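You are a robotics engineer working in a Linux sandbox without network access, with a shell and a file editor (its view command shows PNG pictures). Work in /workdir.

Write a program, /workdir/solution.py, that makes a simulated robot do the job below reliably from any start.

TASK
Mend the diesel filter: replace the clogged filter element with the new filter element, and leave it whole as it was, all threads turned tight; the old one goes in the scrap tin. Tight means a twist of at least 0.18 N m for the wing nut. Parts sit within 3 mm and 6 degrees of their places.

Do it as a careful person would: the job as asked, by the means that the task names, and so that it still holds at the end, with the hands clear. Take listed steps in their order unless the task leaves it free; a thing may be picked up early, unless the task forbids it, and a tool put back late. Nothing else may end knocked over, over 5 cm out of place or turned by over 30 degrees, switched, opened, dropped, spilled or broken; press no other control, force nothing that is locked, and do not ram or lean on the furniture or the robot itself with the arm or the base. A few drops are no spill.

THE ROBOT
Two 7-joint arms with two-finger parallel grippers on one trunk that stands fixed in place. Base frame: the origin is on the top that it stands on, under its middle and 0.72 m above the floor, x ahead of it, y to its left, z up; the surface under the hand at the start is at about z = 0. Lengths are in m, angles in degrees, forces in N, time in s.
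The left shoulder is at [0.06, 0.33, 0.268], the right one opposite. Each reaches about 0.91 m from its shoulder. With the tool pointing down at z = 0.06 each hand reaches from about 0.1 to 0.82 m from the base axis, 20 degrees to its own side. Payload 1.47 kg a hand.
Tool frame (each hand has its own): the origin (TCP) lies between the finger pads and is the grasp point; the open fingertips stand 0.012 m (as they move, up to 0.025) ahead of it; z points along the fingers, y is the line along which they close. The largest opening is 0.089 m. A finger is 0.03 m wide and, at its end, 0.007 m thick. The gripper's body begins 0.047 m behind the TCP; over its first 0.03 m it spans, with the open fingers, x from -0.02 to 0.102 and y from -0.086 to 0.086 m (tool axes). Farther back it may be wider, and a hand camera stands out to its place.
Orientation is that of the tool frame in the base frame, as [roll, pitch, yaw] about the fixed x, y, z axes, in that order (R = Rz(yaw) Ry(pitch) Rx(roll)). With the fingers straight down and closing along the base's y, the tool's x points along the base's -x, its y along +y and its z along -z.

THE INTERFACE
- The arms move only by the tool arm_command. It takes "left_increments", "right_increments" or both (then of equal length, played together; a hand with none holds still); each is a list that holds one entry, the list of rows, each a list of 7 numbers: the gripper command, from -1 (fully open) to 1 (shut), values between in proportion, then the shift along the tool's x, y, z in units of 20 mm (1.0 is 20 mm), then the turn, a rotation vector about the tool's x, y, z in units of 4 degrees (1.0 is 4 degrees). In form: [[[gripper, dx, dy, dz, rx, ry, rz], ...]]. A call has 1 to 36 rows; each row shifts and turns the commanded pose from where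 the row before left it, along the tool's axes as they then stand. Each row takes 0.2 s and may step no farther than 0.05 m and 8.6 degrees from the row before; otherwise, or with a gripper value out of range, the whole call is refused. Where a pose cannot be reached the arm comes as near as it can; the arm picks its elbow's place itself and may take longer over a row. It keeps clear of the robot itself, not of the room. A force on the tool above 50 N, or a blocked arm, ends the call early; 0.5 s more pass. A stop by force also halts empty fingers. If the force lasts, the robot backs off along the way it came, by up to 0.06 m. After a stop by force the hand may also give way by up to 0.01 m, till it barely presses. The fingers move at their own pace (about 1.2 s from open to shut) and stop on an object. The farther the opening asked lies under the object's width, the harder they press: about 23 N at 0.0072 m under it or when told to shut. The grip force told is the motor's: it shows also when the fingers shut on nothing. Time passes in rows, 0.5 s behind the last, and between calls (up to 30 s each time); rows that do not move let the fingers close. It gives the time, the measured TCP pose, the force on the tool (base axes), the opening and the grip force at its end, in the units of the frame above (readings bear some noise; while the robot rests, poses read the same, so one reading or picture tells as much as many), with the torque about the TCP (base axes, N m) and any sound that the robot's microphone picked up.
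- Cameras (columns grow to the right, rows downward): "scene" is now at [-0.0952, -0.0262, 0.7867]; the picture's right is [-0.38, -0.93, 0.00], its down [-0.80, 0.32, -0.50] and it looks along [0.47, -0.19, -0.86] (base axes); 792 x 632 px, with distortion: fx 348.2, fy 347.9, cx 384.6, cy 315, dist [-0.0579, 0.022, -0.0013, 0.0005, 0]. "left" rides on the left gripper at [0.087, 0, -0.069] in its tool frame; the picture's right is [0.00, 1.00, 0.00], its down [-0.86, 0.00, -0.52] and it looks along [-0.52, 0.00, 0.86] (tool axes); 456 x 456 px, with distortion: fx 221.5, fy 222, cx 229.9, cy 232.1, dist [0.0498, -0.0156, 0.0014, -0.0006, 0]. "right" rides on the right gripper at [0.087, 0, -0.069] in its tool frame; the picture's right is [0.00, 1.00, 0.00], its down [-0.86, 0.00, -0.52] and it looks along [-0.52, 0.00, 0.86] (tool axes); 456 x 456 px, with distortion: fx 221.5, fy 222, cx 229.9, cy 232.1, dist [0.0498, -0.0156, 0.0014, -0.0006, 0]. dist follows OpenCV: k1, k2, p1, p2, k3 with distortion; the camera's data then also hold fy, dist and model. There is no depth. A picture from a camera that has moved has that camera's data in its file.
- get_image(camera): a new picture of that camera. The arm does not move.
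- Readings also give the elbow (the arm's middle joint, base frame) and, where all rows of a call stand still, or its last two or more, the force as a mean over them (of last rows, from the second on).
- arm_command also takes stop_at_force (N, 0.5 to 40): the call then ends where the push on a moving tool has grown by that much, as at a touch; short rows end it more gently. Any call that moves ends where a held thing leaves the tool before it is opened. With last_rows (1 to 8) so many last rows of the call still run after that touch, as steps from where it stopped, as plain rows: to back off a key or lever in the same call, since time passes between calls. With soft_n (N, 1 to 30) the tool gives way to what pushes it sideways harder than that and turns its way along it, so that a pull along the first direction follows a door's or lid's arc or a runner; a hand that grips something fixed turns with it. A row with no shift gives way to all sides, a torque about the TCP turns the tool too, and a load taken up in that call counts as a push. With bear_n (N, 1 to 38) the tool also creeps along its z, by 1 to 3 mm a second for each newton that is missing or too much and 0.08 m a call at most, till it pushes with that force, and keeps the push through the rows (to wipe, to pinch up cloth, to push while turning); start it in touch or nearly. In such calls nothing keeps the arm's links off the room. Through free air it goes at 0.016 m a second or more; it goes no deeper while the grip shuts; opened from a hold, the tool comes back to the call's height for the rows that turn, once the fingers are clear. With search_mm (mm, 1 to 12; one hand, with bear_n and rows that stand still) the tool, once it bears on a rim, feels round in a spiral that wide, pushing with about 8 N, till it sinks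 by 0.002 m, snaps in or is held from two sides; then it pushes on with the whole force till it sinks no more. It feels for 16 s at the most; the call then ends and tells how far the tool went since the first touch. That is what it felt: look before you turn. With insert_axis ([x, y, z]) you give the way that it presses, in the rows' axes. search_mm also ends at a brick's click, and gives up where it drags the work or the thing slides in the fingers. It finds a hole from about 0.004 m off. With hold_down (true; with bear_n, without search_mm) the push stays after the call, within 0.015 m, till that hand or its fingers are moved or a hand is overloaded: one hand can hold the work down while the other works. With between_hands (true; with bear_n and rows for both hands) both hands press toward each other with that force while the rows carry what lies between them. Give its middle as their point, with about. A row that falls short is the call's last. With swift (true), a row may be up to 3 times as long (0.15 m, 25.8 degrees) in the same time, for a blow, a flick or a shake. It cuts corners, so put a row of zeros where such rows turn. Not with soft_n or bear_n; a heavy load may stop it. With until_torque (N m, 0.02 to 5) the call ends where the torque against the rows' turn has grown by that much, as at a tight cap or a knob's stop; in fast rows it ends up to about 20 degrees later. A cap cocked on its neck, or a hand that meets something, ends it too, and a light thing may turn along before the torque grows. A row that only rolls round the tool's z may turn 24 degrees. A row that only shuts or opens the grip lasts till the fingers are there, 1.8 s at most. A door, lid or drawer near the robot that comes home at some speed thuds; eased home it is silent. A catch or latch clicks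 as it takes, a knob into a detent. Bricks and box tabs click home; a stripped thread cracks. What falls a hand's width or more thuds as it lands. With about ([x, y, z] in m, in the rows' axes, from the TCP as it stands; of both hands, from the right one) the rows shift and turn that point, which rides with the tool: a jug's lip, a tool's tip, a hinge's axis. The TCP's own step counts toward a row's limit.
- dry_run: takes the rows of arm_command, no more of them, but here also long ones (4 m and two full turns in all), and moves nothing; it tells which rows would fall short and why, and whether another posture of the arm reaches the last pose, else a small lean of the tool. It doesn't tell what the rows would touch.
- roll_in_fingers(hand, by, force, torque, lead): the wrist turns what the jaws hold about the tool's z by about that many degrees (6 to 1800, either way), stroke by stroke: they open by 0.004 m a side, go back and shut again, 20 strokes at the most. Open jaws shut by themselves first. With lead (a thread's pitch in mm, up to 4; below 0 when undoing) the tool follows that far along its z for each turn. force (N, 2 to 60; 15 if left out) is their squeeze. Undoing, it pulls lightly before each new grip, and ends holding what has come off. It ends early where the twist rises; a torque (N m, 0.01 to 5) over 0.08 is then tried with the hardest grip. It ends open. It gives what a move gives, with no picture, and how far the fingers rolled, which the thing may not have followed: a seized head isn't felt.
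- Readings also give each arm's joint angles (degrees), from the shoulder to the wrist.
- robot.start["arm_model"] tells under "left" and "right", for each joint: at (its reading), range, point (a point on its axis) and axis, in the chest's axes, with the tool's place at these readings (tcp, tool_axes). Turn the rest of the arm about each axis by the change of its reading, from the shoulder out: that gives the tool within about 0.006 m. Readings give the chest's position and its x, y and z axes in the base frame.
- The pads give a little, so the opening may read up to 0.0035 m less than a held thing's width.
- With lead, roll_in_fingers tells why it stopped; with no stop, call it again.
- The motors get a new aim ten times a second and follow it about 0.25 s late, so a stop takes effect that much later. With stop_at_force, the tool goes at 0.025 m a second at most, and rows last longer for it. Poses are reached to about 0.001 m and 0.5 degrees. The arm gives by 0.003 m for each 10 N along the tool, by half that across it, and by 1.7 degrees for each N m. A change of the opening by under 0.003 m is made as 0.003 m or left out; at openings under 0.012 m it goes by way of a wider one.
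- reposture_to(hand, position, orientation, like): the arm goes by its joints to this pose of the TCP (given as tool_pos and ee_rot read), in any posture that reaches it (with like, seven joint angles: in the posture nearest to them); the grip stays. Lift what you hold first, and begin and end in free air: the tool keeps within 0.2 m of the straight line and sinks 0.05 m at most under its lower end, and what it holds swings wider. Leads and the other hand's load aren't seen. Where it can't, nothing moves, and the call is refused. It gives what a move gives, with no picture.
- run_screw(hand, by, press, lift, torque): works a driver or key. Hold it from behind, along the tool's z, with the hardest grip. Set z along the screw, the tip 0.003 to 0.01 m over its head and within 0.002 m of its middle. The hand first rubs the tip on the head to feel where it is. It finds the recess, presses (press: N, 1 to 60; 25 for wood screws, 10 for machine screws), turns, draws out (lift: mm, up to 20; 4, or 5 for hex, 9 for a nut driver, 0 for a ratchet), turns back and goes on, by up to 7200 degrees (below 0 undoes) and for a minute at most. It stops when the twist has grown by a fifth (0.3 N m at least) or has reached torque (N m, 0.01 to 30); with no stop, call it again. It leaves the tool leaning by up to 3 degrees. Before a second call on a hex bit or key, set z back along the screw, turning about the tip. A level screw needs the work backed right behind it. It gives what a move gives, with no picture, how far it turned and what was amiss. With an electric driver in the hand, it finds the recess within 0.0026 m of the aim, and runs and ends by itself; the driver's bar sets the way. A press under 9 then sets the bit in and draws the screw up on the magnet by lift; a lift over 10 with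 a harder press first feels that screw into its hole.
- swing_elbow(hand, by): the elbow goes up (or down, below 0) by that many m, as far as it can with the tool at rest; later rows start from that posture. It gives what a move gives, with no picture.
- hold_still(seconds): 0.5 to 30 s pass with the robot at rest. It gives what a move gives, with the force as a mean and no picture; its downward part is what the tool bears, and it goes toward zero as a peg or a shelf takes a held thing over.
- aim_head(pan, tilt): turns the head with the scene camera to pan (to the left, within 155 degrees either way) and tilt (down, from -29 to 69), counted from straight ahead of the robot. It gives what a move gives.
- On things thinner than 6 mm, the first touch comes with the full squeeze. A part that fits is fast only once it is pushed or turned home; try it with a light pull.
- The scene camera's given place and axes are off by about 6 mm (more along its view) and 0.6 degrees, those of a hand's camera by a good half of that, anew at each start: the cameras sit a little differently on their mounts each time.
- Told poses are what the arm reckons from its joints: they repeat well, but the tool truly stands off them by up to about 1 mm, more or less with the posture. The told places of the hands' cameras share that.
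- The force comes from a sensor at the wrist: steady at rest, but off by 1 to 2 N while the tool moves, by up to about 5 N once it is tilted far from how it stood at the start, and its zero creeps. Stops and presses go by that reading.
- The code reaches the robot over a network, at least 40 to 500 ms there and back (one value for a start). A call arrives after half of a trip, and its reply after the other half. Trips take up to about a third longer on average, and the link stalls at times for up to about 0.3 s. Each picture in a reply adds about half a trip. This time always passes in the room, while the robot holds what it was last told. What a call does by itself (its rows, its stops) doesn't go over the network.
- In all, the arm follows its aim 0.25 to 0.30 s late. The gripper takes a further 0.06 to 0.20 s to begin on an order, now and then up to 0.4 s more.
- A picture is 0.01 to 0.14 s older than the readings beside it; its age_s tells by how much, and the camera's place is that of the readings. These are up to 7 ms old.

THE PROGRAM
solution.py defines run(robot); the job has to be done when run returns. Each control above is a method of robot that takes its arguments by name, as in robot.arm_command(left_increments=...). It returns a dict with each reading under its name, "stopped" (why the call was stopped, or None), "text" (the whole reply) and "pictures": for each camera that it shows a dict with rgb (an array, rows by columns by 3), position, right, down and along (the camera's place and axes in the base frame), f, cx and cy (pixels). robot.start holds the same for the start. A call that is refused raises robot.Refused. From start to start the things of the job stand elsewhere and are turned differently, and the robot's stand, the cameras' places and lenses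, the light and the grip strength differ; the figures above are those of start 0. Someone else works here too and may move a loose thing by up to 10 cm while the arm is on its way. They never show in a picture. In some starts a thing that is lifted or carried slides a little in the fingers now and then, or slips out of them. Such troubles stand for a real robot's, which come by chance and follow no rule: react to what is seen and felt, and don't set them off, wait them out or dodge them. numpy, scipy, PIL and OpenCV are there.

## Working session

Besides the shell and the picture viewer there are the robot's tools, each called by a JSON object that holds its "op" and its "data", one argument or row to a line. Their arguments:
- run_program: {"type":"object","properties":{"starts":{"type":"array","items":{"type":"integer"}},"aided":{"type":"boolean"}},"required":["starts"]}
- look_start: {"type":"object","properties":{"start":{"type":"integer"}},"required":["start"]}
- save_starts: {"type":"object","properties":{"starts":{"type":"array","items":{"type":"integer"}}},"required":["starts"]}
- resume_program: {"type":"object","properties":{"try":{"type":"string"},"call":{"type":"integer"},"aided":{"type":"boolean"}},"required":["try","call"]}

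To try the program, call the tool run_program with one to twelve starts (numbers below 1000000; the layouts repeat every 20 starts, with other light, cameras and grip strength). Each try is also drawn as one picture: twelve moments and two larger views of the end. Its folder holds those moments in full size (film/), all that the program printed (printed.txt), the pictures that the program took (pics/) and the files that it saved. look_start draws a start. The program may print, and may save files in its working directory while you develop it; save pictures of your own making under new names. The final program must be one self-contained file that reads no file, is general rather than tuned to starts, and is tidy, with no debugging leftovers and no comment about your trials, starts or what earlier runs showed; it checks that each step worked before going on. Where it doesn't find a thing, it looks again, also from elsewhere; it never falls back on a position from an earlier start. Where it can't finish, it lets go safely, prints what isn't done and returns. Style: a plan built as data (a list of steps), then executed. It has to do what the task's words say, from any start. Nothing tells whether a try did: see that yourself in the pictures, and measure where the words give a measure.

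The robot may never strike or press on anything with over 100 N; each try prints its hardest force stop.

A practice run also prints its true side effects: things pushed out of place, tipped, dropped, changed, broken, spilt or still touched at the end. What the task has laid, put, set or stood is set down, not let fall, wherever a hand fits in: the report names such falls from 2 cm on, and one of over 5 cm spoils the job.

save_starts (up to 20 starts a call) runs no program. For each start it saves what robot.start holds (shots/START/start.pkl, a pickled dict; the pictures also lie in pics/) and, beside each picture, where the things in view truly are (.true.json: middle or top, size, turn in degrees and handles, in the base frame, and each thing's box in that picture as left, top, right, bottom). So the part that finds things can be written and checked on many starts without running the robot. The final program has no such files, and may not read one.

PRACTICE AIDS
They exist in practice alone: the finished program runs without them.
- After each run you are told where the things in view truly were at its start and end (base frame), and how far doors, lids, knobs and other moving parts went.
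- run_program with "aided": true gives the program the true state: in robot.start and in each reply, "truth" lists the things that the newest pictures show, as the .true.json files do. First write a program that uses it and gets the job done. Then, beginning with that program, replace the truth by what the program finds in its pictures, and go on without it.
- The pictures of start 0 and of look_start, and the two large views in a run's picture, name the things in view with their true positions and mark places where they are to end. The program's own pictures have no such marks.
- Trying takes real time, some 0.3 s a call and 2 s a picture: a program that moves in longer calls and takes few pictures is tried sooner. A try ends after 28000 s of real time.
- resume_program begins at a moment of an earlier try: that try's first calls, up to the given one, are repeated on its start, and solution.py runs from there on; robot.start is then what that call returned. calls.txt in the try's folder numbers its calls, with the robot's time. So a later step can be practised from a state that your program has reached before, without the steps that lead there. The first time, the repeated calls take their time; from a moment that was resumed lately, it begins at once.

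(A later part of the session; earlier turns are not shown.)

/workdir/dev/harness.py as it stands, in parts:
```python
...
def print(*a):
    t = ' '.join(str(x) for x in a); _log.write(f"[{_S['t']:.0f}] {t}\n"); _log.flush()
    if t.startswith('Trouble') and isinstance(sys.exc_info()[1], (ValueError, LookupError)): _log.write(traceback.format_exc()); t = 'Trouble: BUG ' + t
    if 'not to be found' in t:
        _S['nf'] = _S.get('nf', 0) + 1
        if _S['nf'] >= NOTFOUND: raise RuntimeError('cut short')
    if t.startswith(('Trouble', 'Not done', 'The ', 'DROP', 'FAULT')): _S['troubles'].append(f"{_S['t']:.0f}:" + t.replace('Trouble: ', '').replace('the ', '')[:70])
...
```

{"op": "run_program", "data": {
  "starts": [500,531,552,573,594,615,636,657,678,699,705,723]
}}

```text
start 500: the program ran to its end; ended at 710 s after 380 calls; force stops 0; side effects: none; picture: runs/034_start500/film.png
truly, at the start (base frame, m): new filter element middle [0.406, -0.204, 0.05], turned 57.0 degrees; filter cover middle [0.3, -0.009, 0.106], turned -90.0 degrees; copper washer middle [0.3, -0.009, 0.143], turned -90.0 degrees; wing nut middle [0.3, -0.009, 0.157], turned -90.0 degrees; scrap tin middle [0.24, -0.184, 0.033], turned -90.0 degrees; rubber seal middle [0.379, -0.309, 0.033], turned -90.0 degrees; rubber seal middle [0.321, -0.309, 0.033], turned -90.0 degrees; dust ring middle [0.379, -0.389, 0.033], turned -90.0 degrees; rubber seal middle [0.263, -0.309, 0.033], turned -90.0 degrees; dust ring middle [0.321, -0.389, 0.033], turned -90.0 degrees; dust ring middle [0.263, -0.389, 0.033], turned -90.0 degrees; rubber seal middle [0.205, -0.309, 0.033], turned -90.0 degrees; dust ring middle [0.205, -0.389, 0.033], turned -90.0 degrees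; lorry joint cross middle [0.28, -0.536, 0.094], turned -90.0 degrees; small nut middle [0.492, 0.226, 0.007], turned -50.0 degrees; thick short bolt middle [0.452, 0.219, 0.011], turned 67.0 degrees
truly, at the end (base frame, m): new filter element middle [0.3, -0.01, 0.07], turned 88.0 degrees; filter cover middle [0.3, -0.01, 0.106], turned -90.0 degrees; copper washer middle [0.299, -0.009, 0.142], turned -91.0 degrees; wing nut middle [0.3, -0.01, 0.157], turned -106.0 degrees; clogged filter element middle [0.24, -0.184, 0.054], turned -95.0 degrees; scrap tin middle [0.24, -0.184, 0.033], turned -90.0 degrees; filter body middle [0.3, -0.01, 0.084], turned -90.0 degrees; filter board middle [0.3, -0.084, 0.008], turned -90.0 degrees; rubber seal middle [0.321, -0.309, 0.033], turned -90.0 degrees; rubber seal middle [0.263, -0.309, 0.033], turned -90.0 degrees; rubber seal middle [0.379, -0.309, 0.033], turned -90.0 degrees; rubber seal middle [0.205, -0.309, 0.033], turned -90.0 degrees; wash basin middle [0.551, 0.7, 0.169], turned -90.0 degrees; dust ring middle [0.321, -0.389, 0.033], turned -90.0 degrees; dust ring middle [0.263, -0.389, 0.033], turned -90.0 degrees; dust ring middle [0.379, -0.389, 0.033], turned -90.0 degrees
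truly, parts that move: ball stud turns from 0 (shut) to 22 (open) degrees: -0 at the start, -0 to -0 on the way, -0 at the end
The wing nut is turned tight with 0.27 N m.
The filter is mended.

start 531: the program ran to its end; ended at 764 s after 439 calls; force stops 0; side effects: none; picture: runs/034_start531/film.png
truly, at the start (base frame, m): new filter element middle [0.392, -0.115, 0.05], turned -61.0 degrees; filter cover middle [0.3, 0.041, 0.106], turned -90.0 degrees; copper washer middle [0.3, 0.041, 0.143], turned -90.0 degrees; wing nut middle [0.3, 0.041, 0.157], turned -90.0 degrees; scrap tin middle [0.24, -0.134, 0.033], turned -90.0 degrees; filter body middle [0.3, 0.041, 0.084], turned -90.0 degrees; thick short bolt middle [0.452, 0.269, 0.011], turned 67.0 degrees; rubber seal middle [0.379, -0.259, 0.033], turned -90.0 degrees; rubber seal middle [0.321, -0.259, 0.033], turned -90.0 degrees; small nut middle [0.476, 0.287, 0.007], turned -30.0 degrees; rubber seal middle [0.263, -0.259, 0.033], turned -90.0 degrees; small nut middle [0.492, 0.276, 0.007], turned -50.0 degrees; thin short bolt middle [0.478, 0.305, 0.009], turned 105.0 degrees; filter board middle [0.3, -0.034, 0.008], turned -90.0 degrees; big nut middle [0.469, 0.321, 0.009], turned -70.0 degrees; flat washer middle [0.503, 0.293, 0.005], turned -90.0 degrees
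truly, at the end (base frame, m): new filter element middle [0.3, 0.04, 0.07], turned -61.0 degrees; filter cover middle [0.299, 0.04, 0.106], turned -91.0 degrees; copper washer middle [0.3, 0.04, 0.142], turned -90.0 degrees; wing nut middle [0.299, 0.04, 0.157], turned -102.0 degrees; clogged filter element middle [0.239, -0.134, 0.054], turned -90.0 degrees; scrap tin middle [0.24, -0.134, 0.033], turned -90.0 degrees; filter body middle [0.299, 0.04, 0.084], turned -90.0 degrees; filter board middle [0.3, -0.034, 0.008], turned -90.0 degrees; rubber seal middle [0.321, -0.259, 0.033], turned -90.0 degrees; rubber seal middle [0.263, -0.259, 0.033], turned -90.0 degrees; rubber seal middle [0.379, -0.259, 0.033], turned -90.0 degrees; rubber seal middle [0.205, -0.259, 0.033], turned -90.0 degrees; dust ring middle [0.321, -0.339, 0.033], turned -90.0 degrees; dust ring middle [0.263, -0.339, 0.033], turned -90.0 degrees; dust ring middle [0.379, -0.339, 0.033], turned -90.0 degrees; dust ring middle [0.205, -0.339, 0.033], turned -90.0 degrees
truly, parts that move: ball stud turns from 0 (shut) to 22 (open) degrees: -0 at the start, -0 to -0 on the way, -0 at the end
Trouble: the wing nut is not where it was
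The wing nut is turned tight with 0.23 N m.
The filter is mended.

start 552: the program ran to its end; ended at 706 s after 384 calls; force stops 0; side effects: none; picture: runs/034_start552/film.png
truly, at the start (base frame, m): new filter element middle [0.392, -0.116, 0.05], turned 139.0 degrees; filter cover middle [0.3, 0.091, 0.106], turned -90.0 degrees; copper washer middle [0.3, 0.091, 0.143], turned -90.0 degrees; wing nut middle [0.3, 0.091, 0.157], turned -90.0 degrees; scrap tin middle [0.24, -0.084, 0.033], turned -90.0 degrees; rubber seal middle [0.379, -0.209, 0.033], turned -90.0 degrees; rubber seal middle [0.321, -0.209, 0.033], turned -90.0 degrees; rubber seal middle [0.263, -0.209, 0.033], turned -90.0 degrees; filter body middle [0.3, 0.091, 0.084], turned -90.0 degrees; dust ring middle [0.379, -0.289, 0.033], turned -90.0 degrees; dust ring middle [0.321, -0.289, 0.033], turned -90.0 degrees; rubber seal middle [0.205, -0.209, 0.033], turned -90.0 degrees; filter board middle [0.3, 0.016, 0.008], turned -90.0 degrees; dust ring middle [0.263, -0.289, 0.033], turned -90.0 degrees; dust ring middle [0.205, -0.289, 0.033], turned -90.0 degrees; thick short bolt middle [0.452, 0.319, 0.011], turned 67.0 degrees
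truly, at the end (base frame, m): new filter element middle [0.299, 0.091, 0.07], turned 139.0 degrees; filter cover middle [0.3, 0.091, 0.106], turned -90.0 degrees; copper washer middle [0.299, 0.092, 0.142], turned -90.0 degrees; wing nut middle [0.3, 0.091, 0.157], turned -104.0 degrees; clogged filter element middle [0.241, -0.086, 0.054], turned -90.0 degrees; scrap tin middle [0.24, -0.084, 0.033], turned -90.0 degrees; filter body middle [0.3, 0.091, 0.084], turned -90.0 degrees; filter board middle [0.3, 0.016, 0.008], turned -90.0 degrees; rubber seal middle [0.321, -0.209, 0.033], turned -90.0 degrees; rubber seal middle [0.263, -0.209, 0.033], turned -90.0 degrees; rubber seal middle [0.379, -0.209, 0.033], turned -90.0 degrees; rubber seal middle [0.205, -0.209, 0.033], turned -90.0 degrees; dust ring middle [0.321, -0.289, 0.033], turned -90.0 degrees; dust ring middle [0.263, -0.289, 0.033], turned -90.0 degrees; dust ring middle [0.379, -0.289, 0.033], turned -90.0 degrees; dust ring middle [0.205, -0.289, 0.033], turned -90.0 degrees
truly, parts that move: ball stud turns from 0 (shut) to 22 (open) degrees: -0 at the start, -0 to -0 on the way, -0 at the end
The wing nut is turned tight with 0.27 N m.
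The filter is mended.

start 573: the program ran to its end; ended at 744 s after 384 calls; force stops 0; side effects: none; picture: runs/034_start573/film.png
truly, at the start (base frame, m): new filter element middle [0.453, -0.019, 0.05], turned 167.0 degrees; filter cover middle [0.35, 0.091, 0.106], turned -90.0 degrees; copper washer middle [0.35, 0.091, 0.143], turned -90.0 degrees; wing nut middle [0.35, 0.091, 0.157], turned -90.0 degrees; scrap tin middle [0.255, -0.085, 0.033], turned 160.0 degrees; thick short bolt middle [0.502, 0.319, 0.011], turned 67.0 degrees; filter body middle [0.35, 0.091, 0.084], turned -90.0 degrees; small nut middle [0.526, 0.337, 0.007], turned -30.0 degrees; thin short bolt middle [0.528, 0.355, 0.009], turned 105.0 degrees; rubber seal middle [0.371, -0.209, 0.033], turned -90.0 degrees; big nut middle [0.519, 0.371, 0.009], turned -70.0 degrees; small nut middle [0.542, 0.326, 0.007], turned -50.0 degrees; rubber seal middle [0.429, -0.209, 0.033], turned -90.0 degrees; rubber seal middle [0.313, -0.209, 0.033], turned -90.0 degrees; flat washer middle [0.553, 0.343, 0.005], turned -90.0 degrees; big nut middle [0.545, 0.377, 0.009], turned -90.0 degrees
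truly, at the end (base frame, m): new filter element middle [0.351, 0.09, 0.07], turned 166.0 degrees; filter cover middle [0.351, 0.09, 0.106], turned -93.0 degrees; copper washer middle [0.35, 0.091, 0.142], turned -98.0 degrees; wing nut middle [0.35, 0.09, 0.157], turned -104.0 degrees; clogged filter element middle [0.256, -0.085, 0.054], turned -110.0 degrees; scrap tin middle [0.255, -0.085, 0.033], turned 160.0 degrees; filter body middle [0.35, 0.09, 0.084], turned -90.0 degrees; filter board middle [0.351, 0.016, 0.008], turned -90.0 degrees; rubber seal middle [0.371, -0.209, 0.033], turned -90.0 degrees; rubber seal middle [0.313, -0.209, 0.033], turned -90.0 degrees; rubber seal middle [0.429, -0.209, 0.033], turned -90.0 degrees; rubber seal middle [0.255, -0.209, 0.033], turned -90.0 degrees; dust ring middle [0.371, -0.289, 0.033], turned -90.0 degrees; dust ring middle [0.313, -0.289, 0.033], turned -90.0 degrees; dust ring middle [0.429, -0.289, 0.033], turned -90.0 degrees
truly, parts that move: ball stud turns from 0 (shut) to 22 (open) degrees: -0 at the start, -0 to -0 on the way, -0 at the end
The wing nut is turned tight with 0.26 N m.
The filter is mended.

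start 594: the program ran to its end; ended at 781 s after 413 calls; force stops 0; side effects: none; picture: runs/034_start594/film.png
truly, at the start (base frame, m): new filter element middle [0.549, -0.015, 0.025], turned 95.0 degrees; filter cover middle [0.35, 0.091, 0.106], turned -90.0 degrees; copper washer middle [0.35, 0.091, 0.143], turned -90.0 degrees; wing nut middle [0.35, 0.091, 0.157], turned -90.0 degrees; scrap tin middle [0.298, -0.092, 0.033], turned -79.0 degrees; filter body middle [0.35, 0.091, 0.084], turned -90.0 degrees; rubber seal middle [0.371, -0.209, 0.033], turned -90.0 degrees; rubber seal middle [0.429, -0.209, 0.033], turned -90.0 degrees; rubber seal middle [0.313, -0.209, 0.033], turned -90.0 degrees; rubber seal middle [0.255, -0.209, 0.033], turned -90.0 degrees; filter board middle [0.35, 0.016, 0.008], turned -90.0 degrees; dust ring middle [0.371, -0.289, 0.033], turned -90.0 degrees; dust ring middle [0.429, -0.289, 0.033], turned -90.0 degrees; dust ring middle [0.313, -0.289, 0.033], turned -90.0 degrees; dust ring middle [0.255, -0.289, 0.033], turned -90.0 degrees; thick short bolt middle [0.502, 0.319, 0.011], turned 67.0 degrees
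truly, at the end (base frame, m): new filter element middle [0.35, 0.092, 0.07], turned 135.0 degrees; filter cover middle [0.35, 0.091, 0.106], turned -90.0 degrees; copper washer middle [0.35, 0.091, 0.142], turned -107.0 degrees; wing nut middle [0.35, 0.091, 0.157], turned -103.0 degrees; clogged filter element middle [0.298, -0.092, 0.054], turned -79.0 degrees; scrap tin middle [0.298, -0.092, 0.033], turned -79.0 degrees; filter body middle [0.35, 0.091, 0.084], turned -90.0 degrees; filter board middle [0.35, 0.016, 0.008], turned -90.0 degrees; rubber seal middle [0.371, -0.209, 0.033], turned -90.0 degrees; rubber seal middle [0.313, -0.209, 0.033], turned -90.0 degrees; rubber seal middle [0.429, -0.209, 0.033], turned -90.0 degrees; rubber seal middle [0.255, -0.209, 0.033], turned -90.0 degrees; dust ring middle [0.371, -0.289, 0.033], turned -90.0 degrees; dust ring middle [0.313, -0.289, 0.033], turned -90.0 degrees; dust ring middle [0.429, -0.289, 0.033], turned -90.0 degrees; dust ring middle [0.255, -0.289, 0.033], turned -90.0 degrees
truly, parts that move: ball stud turns from 0 (shut) to 22 (open) degrees: -0 at the start, -0 to -0 on the way, -0 at the end
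The wing nut is turned tight with 0.24 N m.
The filter is mended.

start 615: the program ran to its end; ended at 1077 s after 539 calls; force stops 0; side effects: none; picture: runs/034_start615/film.png
truly, at the start (base frame, m): new filter element middle [0.388, -0.13, 0.05], turned 4.0 degrees; filter cover middle [0.3, 0.091, 0.106], turned -90.0 degrees; copper washer middle [0.3, 0.091, 0.143], turned -90.0 degrees; wing nut middle [0.3, 0.091, 0.157], turned -90.0 degrees; scrap tin middle [0.146, -0.094, 0.029], turned -104.0 degrees; rubber seal middle [0.379, -0.209, 0.033], turned -90.0 degrees; rubber seal middle [0.321, -0.209, 0.033], turned -90.0 degrees; filter board middle [0.3, 0.016, 0.008], turned -90.0 degrees; filter body middle [0.3, 0.091, 0.084], turned -90.0 degrees; rubber seal middle [0.263, -0.209, 0.033], turned -90.0 degrees; dust ring middle [0.379, -0.289, 0.033], turned -90.0 degrees; dust ring middle [0.321, -0.289, 0.033], turned -90.0 degrees; rubber seal middle [0.205, -0.209, 0.033], turned -90.0 degrees; dust ring middle [0.263, -0.289, 0.033], turned -90.0 degrees; thick short bolt middle [0.452, 0.319, 0.011], turned 67.0 degrees; dust ring middle [0.205, -0.289, 0.033], turned -90.0 degrees
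truly, at the end (base frame, m): new filter element middle [0.3, 0.091, 0.07], turned 14.0 degrees; filter cover middle [0.3, 0.091, 0.106], turned -85.0 degrees; copper washer middle [0.299, 0.091, 0.142], turned -81.0 degrees; wing nut middle [0.299, 0.091, 0.157], turned -104.0 degrees; clogged filter element middle [0.176, -0.092, 0.054], turned -101.0 degrees; scrap tin middle [0.175, -0.092, 0.033], turned -106.0 degrees; filter body middle [0.299, 0.091, 0.084], turned -90.0 degrees; filter board middle [0.3, 0.016, 0.008], turned -90.0 degrees; rubber seal middle [0.321, -0.209, 0.033], turned -90.0 degrees; rubber seal middle [0.263, -0.209, 0.033], turned -90.0 degrees; rubber seal middle [0.379, -0.209, 0.033], turned -90.0 degrees; rubber seal middle [0.205, -0.209, 0.033], turned -90.0 degrees; dust ring middle [0.321, -0.289, 0.033], turned -90.0 degrees; dust ring middle [0.263, -0.289, 0.033], turned -90.0 degrees; dust ring middle [0.379, -0.289, 0.033], turned -90.0 degrees
truly, parts that move: ball stud turns from 0 (shut) to 22 (open) degrees: -0 at the start, -0 to -0 on the way, -0 at the end
Trouble: the part has slipped out of the hand
Trouble: the copper washer is not where it was
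The wing nut is turned tight with 0.27 N m.
The filter is mended.

start 636: the program ran to its end; ended at 794 s after 459 calls; force stops 0; side effects: none; picture: runs/034_start636/film.png
truly, at the start (base frame, m): new filter element middle [0.499, -0.116, 0.025], turned -87.0 degrees; filter cover middle [0.3, 0.091, 0.106], turned -90.0 degrees; copper washer middle [0.3, 0.091, 0.143], turned -90.0 degrees; wing nut middle [0.3, 0.091, 0.157], turned -90.0 degrees; scrap tin middle [0.21, -0.095, 0.033], turned -81.0 degrees; filter body middle [0.3, 0.091, 0.084], turned -90.0 degrees; rubber seal middle [0.379, -0.209, 0.033], turned -90.0 degrees; rubber seal middle [0.321, -0.209, 0.033], turned -90.0 degrees; thick short bolt middle [0.452, 0.319, 0.011], turned 67.0 degrees; filter board middle [0.3, 0.016, 0.008], turned -90.0 degrees; rubber seal middle [0.263, -0.209, 0.033], turned -90.0 degrees; dust ring middle [0.379, -0.289, 0.033], turned -90.0 degrees; dust ring middle [0.321, -0.289, 0.033], turned -90.0 degrees; small nut middle [0.476, 0.337, 0.007], turned -30.0 degrees; small nut middle [0.492, 0.326, 0.007], turned -50.0 degrees; rubber seal middle [0.205, -0.209, 0.033], turned -90.0 degrees
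truly, at the end (base frame, m): new filter element middle [0.3, 0.091, 0.07], turned 75.0 degrees; filter cover middle [0.301, 0.092, 0.106], turned -90.0 degrees; copper washer middle [0.3, 0.092, 0.142], turned -106.0 degrees; wing nut middle [0.3, 0.091, 0.157], turned -105.0 degrees; clogged filter element middle [0.209, -0.095, 0.054], turned -81.0 degrees; scrap tin middle [0.21, -0.095, 0.033], turned -81.0 degrees; filter body middle [0.3, 0.091, 0.084], turned -90.0 degrees; filter board middle [0.3, 0.016, 0.008], turned -90.0 degrees; rubber seal middle [0.321, -0.209, 0.033], turned -90.0 degrees; rubber seal middle [0.263, -0.209, 0.033], turned -90.0 degrees; rubber seal middle [0.379, -0.209, 0.033], turned -90.0 degrees; rubber seal middle [0.205, -0.209, 0.033], turned -90.0 degrees; dust ring middle [0.321, -0.289, 0.033], turned -90.0 degrees; dust ring middle [0.263, -0.289, 0.033], turned -90.0 degrees; dust ring middle [0.379, -0.289, 0.033], turned -90.0 degrees
truly, parts that move: ball stud turns from 0 (shut) to 22 (open) degrees: -0 at the start, -0 to -0 on the way, -0 at the end
Trouble: the part has slipped out of the hand
Trouble: the pressure plate has slipped out of the hand
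The wing nut is turned tight with 0.25 N m.
The filter is mended.

start 657: the program ran to its end; ended at 1566 s after 890 calls; force stops 0; side effects: none; picture: runs/034_start657/film.png
truly, at the start (base frame, m): new filter element middle [0.544, -0.063, 0.025], turned 86.0 degrees; filter cover middle [0.35, 0.141, 0.106], turned -90.0 degrees; copper washer middle [0.35, 0.141, 0.143], turned -90.0 degrees; wing nut middle [0.35, 0.141, 0.157], turned -90.0 degrees; scrap tin middle [0.29, -0.034, 0.033], turned -90.0 degrees; big nut middle [0.519, 0.421, 0.009], turned -70.0 degrees; thin short bolt middle [0.528, 0.405, 0.009], turned 105.0 degrees; thick short bolt middle [0.502, 0.369, 0.011], turned 67.0 degrees; big nut middle [0.545, 0.427, 0.009], turned -90.0 degrees; small nut middle [0.526, 0.387, 0.007], turned -30.0 degrees; small nut middle [0.542, 0.376, 0.007], turned -50.0 degrees; ball stud middle [0.594, 0.412, 0.016], turned to -0.0 degrees (shut 0.0, open 22.0); flat washer middle [0.553, 0.393, 0.005], turned -90.0 degrees; bolt nut middle [0.611, 0.47, 0.012], turned -94.0 degrees; ball joint middle [0.63, 0.397, 0.014], turned 122.0 degrees; long bright bolt middle [0.638, 0.444, 0.013], turned 86.0 degrees
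truly, at the end (base frame, m): filter cover middle [0.351, 0.142, 0.106], turned -91.0 degrees; copper washer middle [0.351, 0.142, 0.142], turned -91.0 degrees; wing nut middle [0.351, 0.141, 0.157], turned -106.0 degrees; clogged filter element middle [0.288, -0.032, 0.054], turned -90.0 degrees; scrap tin middle [0.291, -0.034, 0.033], turned -90.0 degrees; filter body middle [0.351, 0.141, 0.084], turned -91.0 degrees; filter board middle [0.351, 0.066, 0.008], turned -90.0 degrees; rubber seal middle [0.371, -0.159, 0.033], turned -90.0 degrees; rubber seal middle [0.313, -0.159, 0.033], turned -90.0 degrees; rubber seal middle [0.429, -0.159, 0.033], turned -90.0 degrees; rubber seal middle [0.255, -0.159, 0.033], turned -90.0 degrees; dust ring middle [0.371, -0.239, 0.033], turned -90.0 degrees; dust ring middle [0.313, -0.239, 0.033], turned -90.0 degrees; dust ring middle [0.429, -0.239, 0.033], turned -90.0 degrees
truly, parts that move: ball stud turns from 0 (shut) to 22 (open) degrees: -0 at the start, -0 to -0 on the way, -0 at the end
Trouble: there is no way to get at the wing nut
The wing nut is turned tight with 0.26 N m.
The filter is mended.

start 678: the program ran to its end; ended at 895 s after 631 calls; force stops 0; side effects: none; picture: runs/034_start678/film.png
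truly, at the start (base frame, m): new filter element middle [0.452, 0.013, 0.05], turned -66.0 degrees; filter cover middle [0.35, 0.191, 0.106], turned -90.0 degrees; copper washer middle [0.35, 0.191, 0.143], turned -90.0 degrees; wing nut middle [0.35, 0.191, 0.157], turned -90.0 degrees; scrap tin middle [0.235, 0.022, 0.033], turned 98.0 degrees; rubber seal middle [0.429, -0.109, 0.033], turned -90.0 degrees; rubber seal middle [0.371, -0.109, 0.033], turned -90.0 degrees; dust ring middle [0.429, -0.189, 0.033], turned -90.0 degrees; rubber seal middle [0.313, -0.109, 0.033], turned -90.0 degrees; dust ring middle [0.371, -0.189, 0.033], turned -90.0 degrees; dust ring middle [0.313, -0.189, 0.033], turned -90.0 degrees; rubber seal middle [0.255, -0.109, 0.033], turned -90.0 degrees; filter board middle [0.35, 0.116, 0.008], turned -90.0 degrees; filter body middle [0.35, 0.191, 0.084], turned -90.0 degrees; pebble middle [0.654, -0.116, 0.004], turned -71.0 degrees; dust ring middle [0.255, -0.189, 0.033], turned -90.0 degrees
truly, at the end (base frame, m): new filter element middle [0.348, 0.189, 0.07], turned -69.0 degrees; filter cover middle [0.349, 0.19, 0.106], turned -87.0 degrees; copper washer middle [0.348, 0.19, 0.142], turned -108.0 degrees; wing nut middle [0.349, 0.19, 0.157], turned -104.0 degrees; clogged filter element middle [0.234, 0.021, 0.054], turned -88.0 degrees; scrap tin middle [0.235, 0.022, 0.033], turned 98.0 degrees; filter body middle [0.349, 0.19, 0.084], turned -90.0 degrees; filter board middle [0.35, 0.116, 0.008], turned -90.0 degrees; rubber seal middle [0.371, -0.109, 0.033], turned -90.0 degrees; rubber seal middle [0.313, -0.109, 0.033], turned -90.0 degrees; rubber seal middle [0.429, -0.109, 0.033], turned -90.0 degrees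; rubber seal middle [0.255, -0.109, 0.033], turned -90.0 degrees; dust ring middle [0.371, -0.189, 0.033], turned -90.0 degrees; dust ring middle [0.313, -0.189, 0.033], turned -90.0 degrees; dust ring middle [0.429, -0.189, 0.033], turned -90.0 degrees; dust ring middle [0.255, -0.189, 0.033], turned -90.0 degrees
Trouble: the pressure plate does not go onto the stud
Trouble: there is no way to get at the pressure plate
Trouble: the copper washer is not where it was
The wing nut is turned tight with 0.26 N m.
The filter is mended.

start 699: the program ran to its end; ended at 783 s after 497 calls; force stops 0; side effects: none; picture: runs/034_start699/film.png
truly, at the start (base frame, m): new filter element middle [0.413, -0.087, 0.05], turned 157.0 degrees; filter cover middle [0.3, 0.091, 0.106], turned -90.0 degrees; copper washer middle [0.3, 0.091, 0.143], turned -90.0 degrees; wing nut middle [0.3, 0.091, 0.157], turned -90.0 degrees; scrap tin middle [0.227, -0.076, 0.033], turned -152.0 degrees; filter body middle [0.3, 0.091, 0.084], turned -90.0 degrees; filter board middle [0.3, 0.016, 0.008], turned -90.0 degrees; rubber seal middle [0.321, -0.209, 0.033], turned -90.0 degrees; rubber seal middle [0.263, -0.209, 0.033], turned -90.0 degrees; rubber seal middle [0.379, -0.209, 0.033], turned -90.0 degrees; thick short bolt middle [0.452, 0.319, 0.011], turned 67.0 degrees; rubber seal middle [0.205, -0.209, 0.033], turned -90.0 degrees; small nut middle [0.476, 0.337, 0.007], turned -30.0 degrees; small nut middle [0.492, 0.326, 0.007], turned -50.0 degrees; thin short bolt middle [0.478, 0.355, 0.009], turned 105.0 degrees; big nut middle [0.469, 0.371, 0.009], turned -70.0 degrees
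truly, at the end (base frame, m): new filter element middle [0.3, 0.091, 0.07], turned 157.0 degrees; filter cover middle [0.301, 0.091, 0.106], turned -91.0 degrees; copper washer middle [0.3, 0.091, 0.142], turned -114.0 degrees; wing nut middle [0.3, 0.091, 0.157], turned -102.0 degrees; clogged filter element middle [0.227, -0.075, 0.054], turned -107.0 degrees; scrap tin middle [0.227, -0.076, 0.033], turned -152.0 degrees; filter body middle [0.3, 0.091, 0.084], turned -90.0 degrees; filter board middle [0.3, 0.016, 0.008], turned -90.0 degrees; rubber seal middle [0.321, -0.209, 0.033], turned -90.0 degrees; rubber seal middle [0.263, -0.209, 0.033], turned -90.0 degrees; rubber seal middle [0.379, -0.209, 0.033], turned -90.0 degrees; rubber seal middle [0.205, -0.209, 0.033], turned -90.0 degrees; dust ring middle [0.321, -0.289, 0.033], turned -90.0 degrees; dust ring middle [0.263, -0.289, 0.033], turned -90.0 degrees; dust ring middle [0.379, -0.289, 0.033], turned -90.0 degrees
truly, parts that move: ball stud turns from 0 (shut) to 22 (open) degrees: -0 at the start, -0 to -0 on the way, -0 at the end
Trouble: the part has slipped out of the hand
Trouble: the copper washer is not where it was
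Trouble: the copper washer has slipped out of the hand
The wing nut is turned tight with 0.24 N m.
The filter is mended.

start 705: the program ran to its end; ended at 736 s after 432 calls; force stops 0; side effects: none; picture: runs/034_start705/film.png
truly, at the start (base frame, m): new filter element middle [0.437, -0.025, 0.05], turned 175.0 degrees; filter cover middle [0.35, 0.091, 0.106], turned -90.0 degrees; copper washer middle [0.35, 0.091, 0.143], turned -90.0 degrees; wing nut middle [0.35, 0.091, 0.157], turned -90.0 degrees; scrap tin middle [0.19, -0.064, 0.028], turned 114.0 degrees; filter body middle [0.35, 0.091, 0.084], turned -90.0 degrees; filter board middle [0.35, 0.016, 0.008], turned -90.0 degrees; thick short bolt middle [0.502, 0.319, 0.011], turned 67.0 degrees; rubber seal middle [0.371, -0.209, 0.033], turned -90.0 degrees; rubber seal middle [0.313, -0.209, 0.033], turned -90.0 degrees; rubber seal middle [0.429, -0.209, 0.033], turned -90.0 degrees; small nut middle [0.526, 0.337, 0.007], turned -30.0 degrees; rubber seal middle [0.255, -0.209, 0.033], turned -90.0 degrees; small nut middle [0.542, 0.326, 0.007], turned -50.0 degrees; thin short bolt middle [0.528, 0.355, 0.009], turned 105.0 degrees; dust ring middle [0.371, -0.289, 0.033], turned -90.0 degrees
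truly, at the end (base frame, m): new filter element middle [0.35, 0.092, 0.07], turned 175.0 degrees; filter cover middle [0.35, 0.091, 0.106], turned -90.0 degrees; copper washer middle [0.351, 0.091, 0.142], turned -90.0 degrees; wing nut middle [0.35, 0.091, 0.157], turned -104.0 degrees; clogged filter element middle [0.154, 0.015, 0.046], turned 99.0 degrees; scrap tin middle [0.158, 0.016, 0.025], turned 100.0 degrees; filter body middle [0.35, 0.091, 0.084], turned -90.0 degrees; filter board middle [0.35, 0.016, 0.008], turned -90.0 degrees; rubber seal middle [0.371, -0.209, 0.033], turned -90.0 degrees; rubber seal middle [0.313, -0.209, 0.033], turned -90.0 degrees; rubber seal middle [0.429, -0.209, 0.033], turned -90.0 degrees; rubber seal middle [0.255, -0.209, 0.033], turned -90.0 degrees; dust ring middle [0.371, -0.289, 0.033], turned -90.0 degrees; dust ring middle [0.313, -0.289, 0.033], turned -90.0 degrees; dust ring middle [0.429, -0.289, 0.033], turned -90.0 degrees; dust ring middle [0.255, -0.289, 0.033], turned -90.0 degrees
Trouble: the scrap tin is not where it was
The wing nut is turned tight with 0.27 N m.
The filter is mended.

start 723: the program ran to its end; ended at 710 s after 422 calls; force stops 0; side effects: none; picture: runs/034_start723/film.png
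truly, at the start (base frame, m): new filter element middle [0.564, -0.033, 0.026], turned -104.0 degrees; filter cover middle [0.35, 0.141, 0.106], turned -90.0 degrees; copper washer middle [0.35, 0.141, 0.143], turned -90.0 degrees; wing nut middle [0.35, 0.141, 0.157], turned -90.0 degrees; scrap tin middle [0.251, -0.037, 0.033], turned 30.0 degrees; rubber seal middle [0.313, -0.159, 0.033], turned -90.0 degrees; rubber seal middle [0.371, -0.159, 0.033], turned -90.0 degrees; rubber seal middle [0.255, -0.159, 0.033], turned -90.0 degrees; filter board middle [0.35, 0.066, 0.008], turned -90.0 degrees; rubber seal middle [0.429, -0.159, 0.033], turned -90.0 degrees; filter body middle [0.35, 0.141, 0.084], turned -90.0 degrees; dust ring middle [0.313, -0.239, 0.033], turned -90.0 degrees; dust ring middle [0.371, -0.239, 0.033], turned -90.0 degrees; dust ring middle [0.255, -0.239, 0.033], turned -90.0 degrees; dust ring middle [0.429, -0.239, 0.033], turned -90.0 degrees
truly, at the end (base frame, m): new filter element middle [0.349, 0.141, 0.07], turned -138.0 degrees; filter cover middle [0.35, 0.141, 0.106], turned -90.0 degrees; copper washer middle [0.349, 0.142, 0.142], turned -109.0 degrees; wing nut middle [0.35, 0.141, 0.157], turned -105.0 degrees; clogged filter element middle [0.251, -0.036, 0.054], turned -105.0 degrees; scrap tin middle [0.251, -0.037, 0.033], turned 30.0 degrees; filter body middle [0.35, 0.141, 0.084], turned -90.0 degrees; filter board middle [0.35, 0.066, 0.008], turned -90.0 degrees; rubber seal middle [0.371, -0.159, 0.033], turned -90.0 degrees; rubber seal middle [0.313, -0.159, 0.033], turned -90.0 degrees; rubber seal middle [0.429, -0.159, 0.033], turned -90.0 degrees; rubber seal middle [0.255, -0.159, 0.033],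 turned -90.0 degrees; dust ring middle [0.371, -0.239, 0.033], turned -90.0 degrees; dust ring middle [0.313, -0.239, 0.033], turned -90.0 degrees; dust ring middle [0.429, -0.239, 0.033], turned -90.0 degrees
truly, parts that move: ball stud turns from 0 (shut) to 22 (open) degrees: -0 at the start, -0 to -0 on the way, -0 at the end
The wing nut is turned tight with 0.26 N m.
The filter is mended.
```

View /workdir/runs/034_start657/film.png

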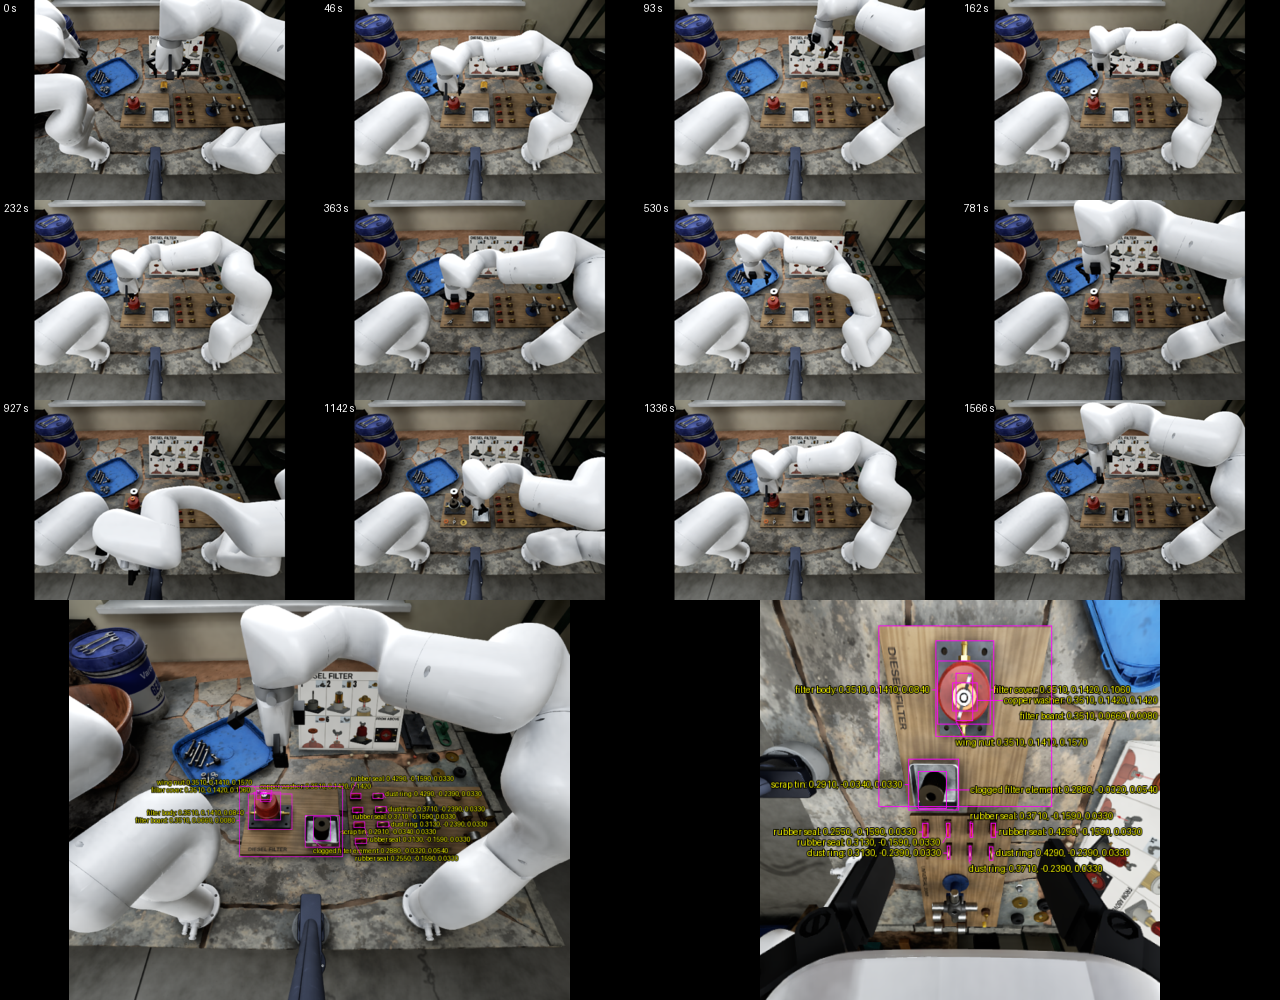

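```bash
cd /workdir; grep -v "reckon\|twist\|felt\|  #\|  dry" runs/033_start385/log.txt | cut -c1-150 | sed -n 10,40p; ls runs/034_start657/film; cat runs/034_start657/printed.txt
```

```text
[733]    ->  [  58.8   16.6    4.1   75.9   -1.2   87.5 -117.2]
[738]   inspect p213 False (350.7 90.6 153.0) nut e=0.24 c=-0.30 x=1009 at (331.2 92.8 143.6) tilt 91 | true d=(-121.8 -18.2 116.6) tilt 0
[773]   inspect p216 False (228.0 -66.4 32.5) nut e=0.24 c=0.13 x=738 at (198.3 -71.9 31.4) tilt 71 | true d=(-254.7 -182.9 4.4) tilt 0
[798]   inspect p219 False (670.0 -34.0 18.6) nut e=0.25 c=0.18 x=571 at (676.9 -7.0 9.4) tilt 140 | true d=(223.9 -118.0 -17.6) tilt 0
[815]   inspect p222 False (32.0 -16.0 18.6) nut e=0.32 c=0.20 x=531 at (1.8 -36.7 42.6) tilt 19 | true d=(-451.2 -147.7 15.6) tilt 0
[832]   inspect p225 False (678.0 -94.0 18.6) nut e=0.26 c=-0.08 x=571 at (699.1 -65.2 11.8) tilt 118 | true d=(246.1 -176.2 -15.2) tilt 0
[854]   places nut ['(42.0 -12.0)', '(454.0 34.0)', '(676.0 -52.0)'] [0.453, 0.111, 0.027]
[862]   inspect p231 False (42.0 -12.0 18.6) nut e=0.30 c=-0.03 x=596 at (11.8 -40.2 25.7) tilt 50 | true d=(-441.2 -151.2 -1.3) tilt 0
[885]   inspect p234 True (454.0 34.0 18.6) nut e=0.62 c=-0.62 x=772 at (453.5 33.7 26.5) tilt 1 | true d=(0.5 -77.3 -0.5) tilt 0
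[885]  grasp nut (453.6 33.6 41.2) y-227 l0 w62
[900]   sighted p235 True nut e=0.62 c=-0.38 x=471 at (453.3 33.9 26.7) tilt 0 | true d=(0.3 -77.1 -0.3) tilt 0
[904]   sighted p236 True nut e=0.56 c=-0.30 x=597 at (453.2 34.2 26.7) tilt 0 | true d=(0.2 -76.8 -0.3) tilt 0
[906]   grasped nut (453.3 33.9 41.2) y-226 l0 w0 w 0.0488
[908]  set_down nut (452.9 -8.6 41.2) y-135 l0 w62
[920]   sighted p237 True nut e=0.59 c=-0.45 x=470 at (452.6 -9.9 26.7) tilt 0 | true d=(-0.4 -120.9 -0.3) tilt 0
[920]  grasp nut (452.6 -9.9 53.0) y-226 l0 w20
[927]   sighted p238 True nut e=0.63 c=-0.10 x=431 at (452.7 -9.6 26.7) tilt 0 | true d=(-0.3 -120.6 -0.3) tilt 0
[930]   sighted p239 True nut e=0.70 c=-0.14 x=465 at (452.7 -9.4 26.7) tilt 0 | true d=(-0.3 -120.4 -0.3) tilt 0
[932]   grasped nut (452.7 -9.6 53.0) y-225 l0 w0 w 0.0041
[942]   sighted p240 True body e=0.70 c=-0.31 x=801 at (350.5 90.3 84.0) tilt 0 | true d=(0.5 -0.7 -0.0) tilt 0
[943]   line_up p240 (0.0 0.0) load (-0.7 0.0 38.0) firm/slid e 0.46 0.52 slid-firm (-0.0 0.0 0.3) tilt 2 true off stud (103.0 20.0) aim-meas (-0.7 -0
[952]   thread True (349.8 90.4 189.0) tare 0.3 pulls [0.9, 0.4, -5.0, -0.7]
[953] STEP tighten call 189 cpu 123
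[955]  grasp nut (350.6 90.4 190.2) y0 l0 w20
[962]   sighted p241 True body e=0.73 c=-0.24 x=745 at (350.9 90.3 84.0) tilt 0 | true d=(0.9 -0.7 -0.0) tilt 0
[962]   sighted p241 True nut e=0.69 c=-0.57 x=434 at (349.9 90.4 164.0) tilt 0 | true d=(-103.1 -20.6 137.0) tilt 0
[967]   grasped nut (350.9 90.3 190.2) y0 l0 w0 w 0.0041
[1049]   sighted p242 True body e=0.68 c=-0.22 x=654 at (350.8 90.1 84.0) tilt 0 | true d=(0.8 -0.9 -0.0) tilt 0
[1049]   sighted p242 True nut e=0.69 c=-0.08 x=405 at (350.9 90.2 157.7) tilt 2 | true d=(-102.1 -20.8 130.7) tilt 0
[1049] The wing nut is turned tight with 0.26 N m.
[1049] STEP check call 229 cpu 125
00_0s.png
01_46s.png
02_93s.png
03_162s.png
04_232s.png
05_363s.png
06_530s.png
07_781s.png
08_927s.png
09_1142s.png
10_1336s.png
11_1566s.png
Trouble: there is no way to get at the wing nut
The wing nut is turned tight with 0.26 N m.
The filter is mended.
```

```bash
cd /workdir && cat > dev/sheet_run.py <<'EOF'
import sys,glob,cv2,numpy as np,json
R='/workdir/runs/'+sys.argv[1]; t0,t1=float(sys.argv[2]),float(sys.argv[3]); step=int(sys.argv[4]) if len(sys.argv)>4 else 1; S=int(sys.argv[5]) if len(sys.argv)>5 else 228
calls=[(int(l.split()[0]),float(l.split()[1])) for l in open(R+'/calls.txt') if 'get_image' in l]
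pics=sorted([f for f in glob.glob(R+'/pics/*_right.png') if not f.split('/')[-1].startswith('000')],key=lambda f:int(f.split('/')[-1].split('_')[0]))
ims=[]
for (c,t),f in [x for x in zip(calls,pics) if t0<=x[0][1]<=t1][::step]:
    im=cv2.resize(cv2.imread(f)[:390],(S,S*390//456),interpolation=cv2.INTER_AREA); cv2.putText(im,f'{c} {t:.0f}s',(2,14),0,0.5,(0,255,0),1); ims.append(im)
n=1824//S
while len(ims)%n: ims.append(ims[0]*0)
cv2.imwrite('/tmp/v.png',np.vstack([np.hstack(ims[i:i+n]) for i in range(0,len(ims),n)])); print(len(ims))
EOF
python3 dev/sheet_run.py 034_start657 150 620
```

```text
40
```

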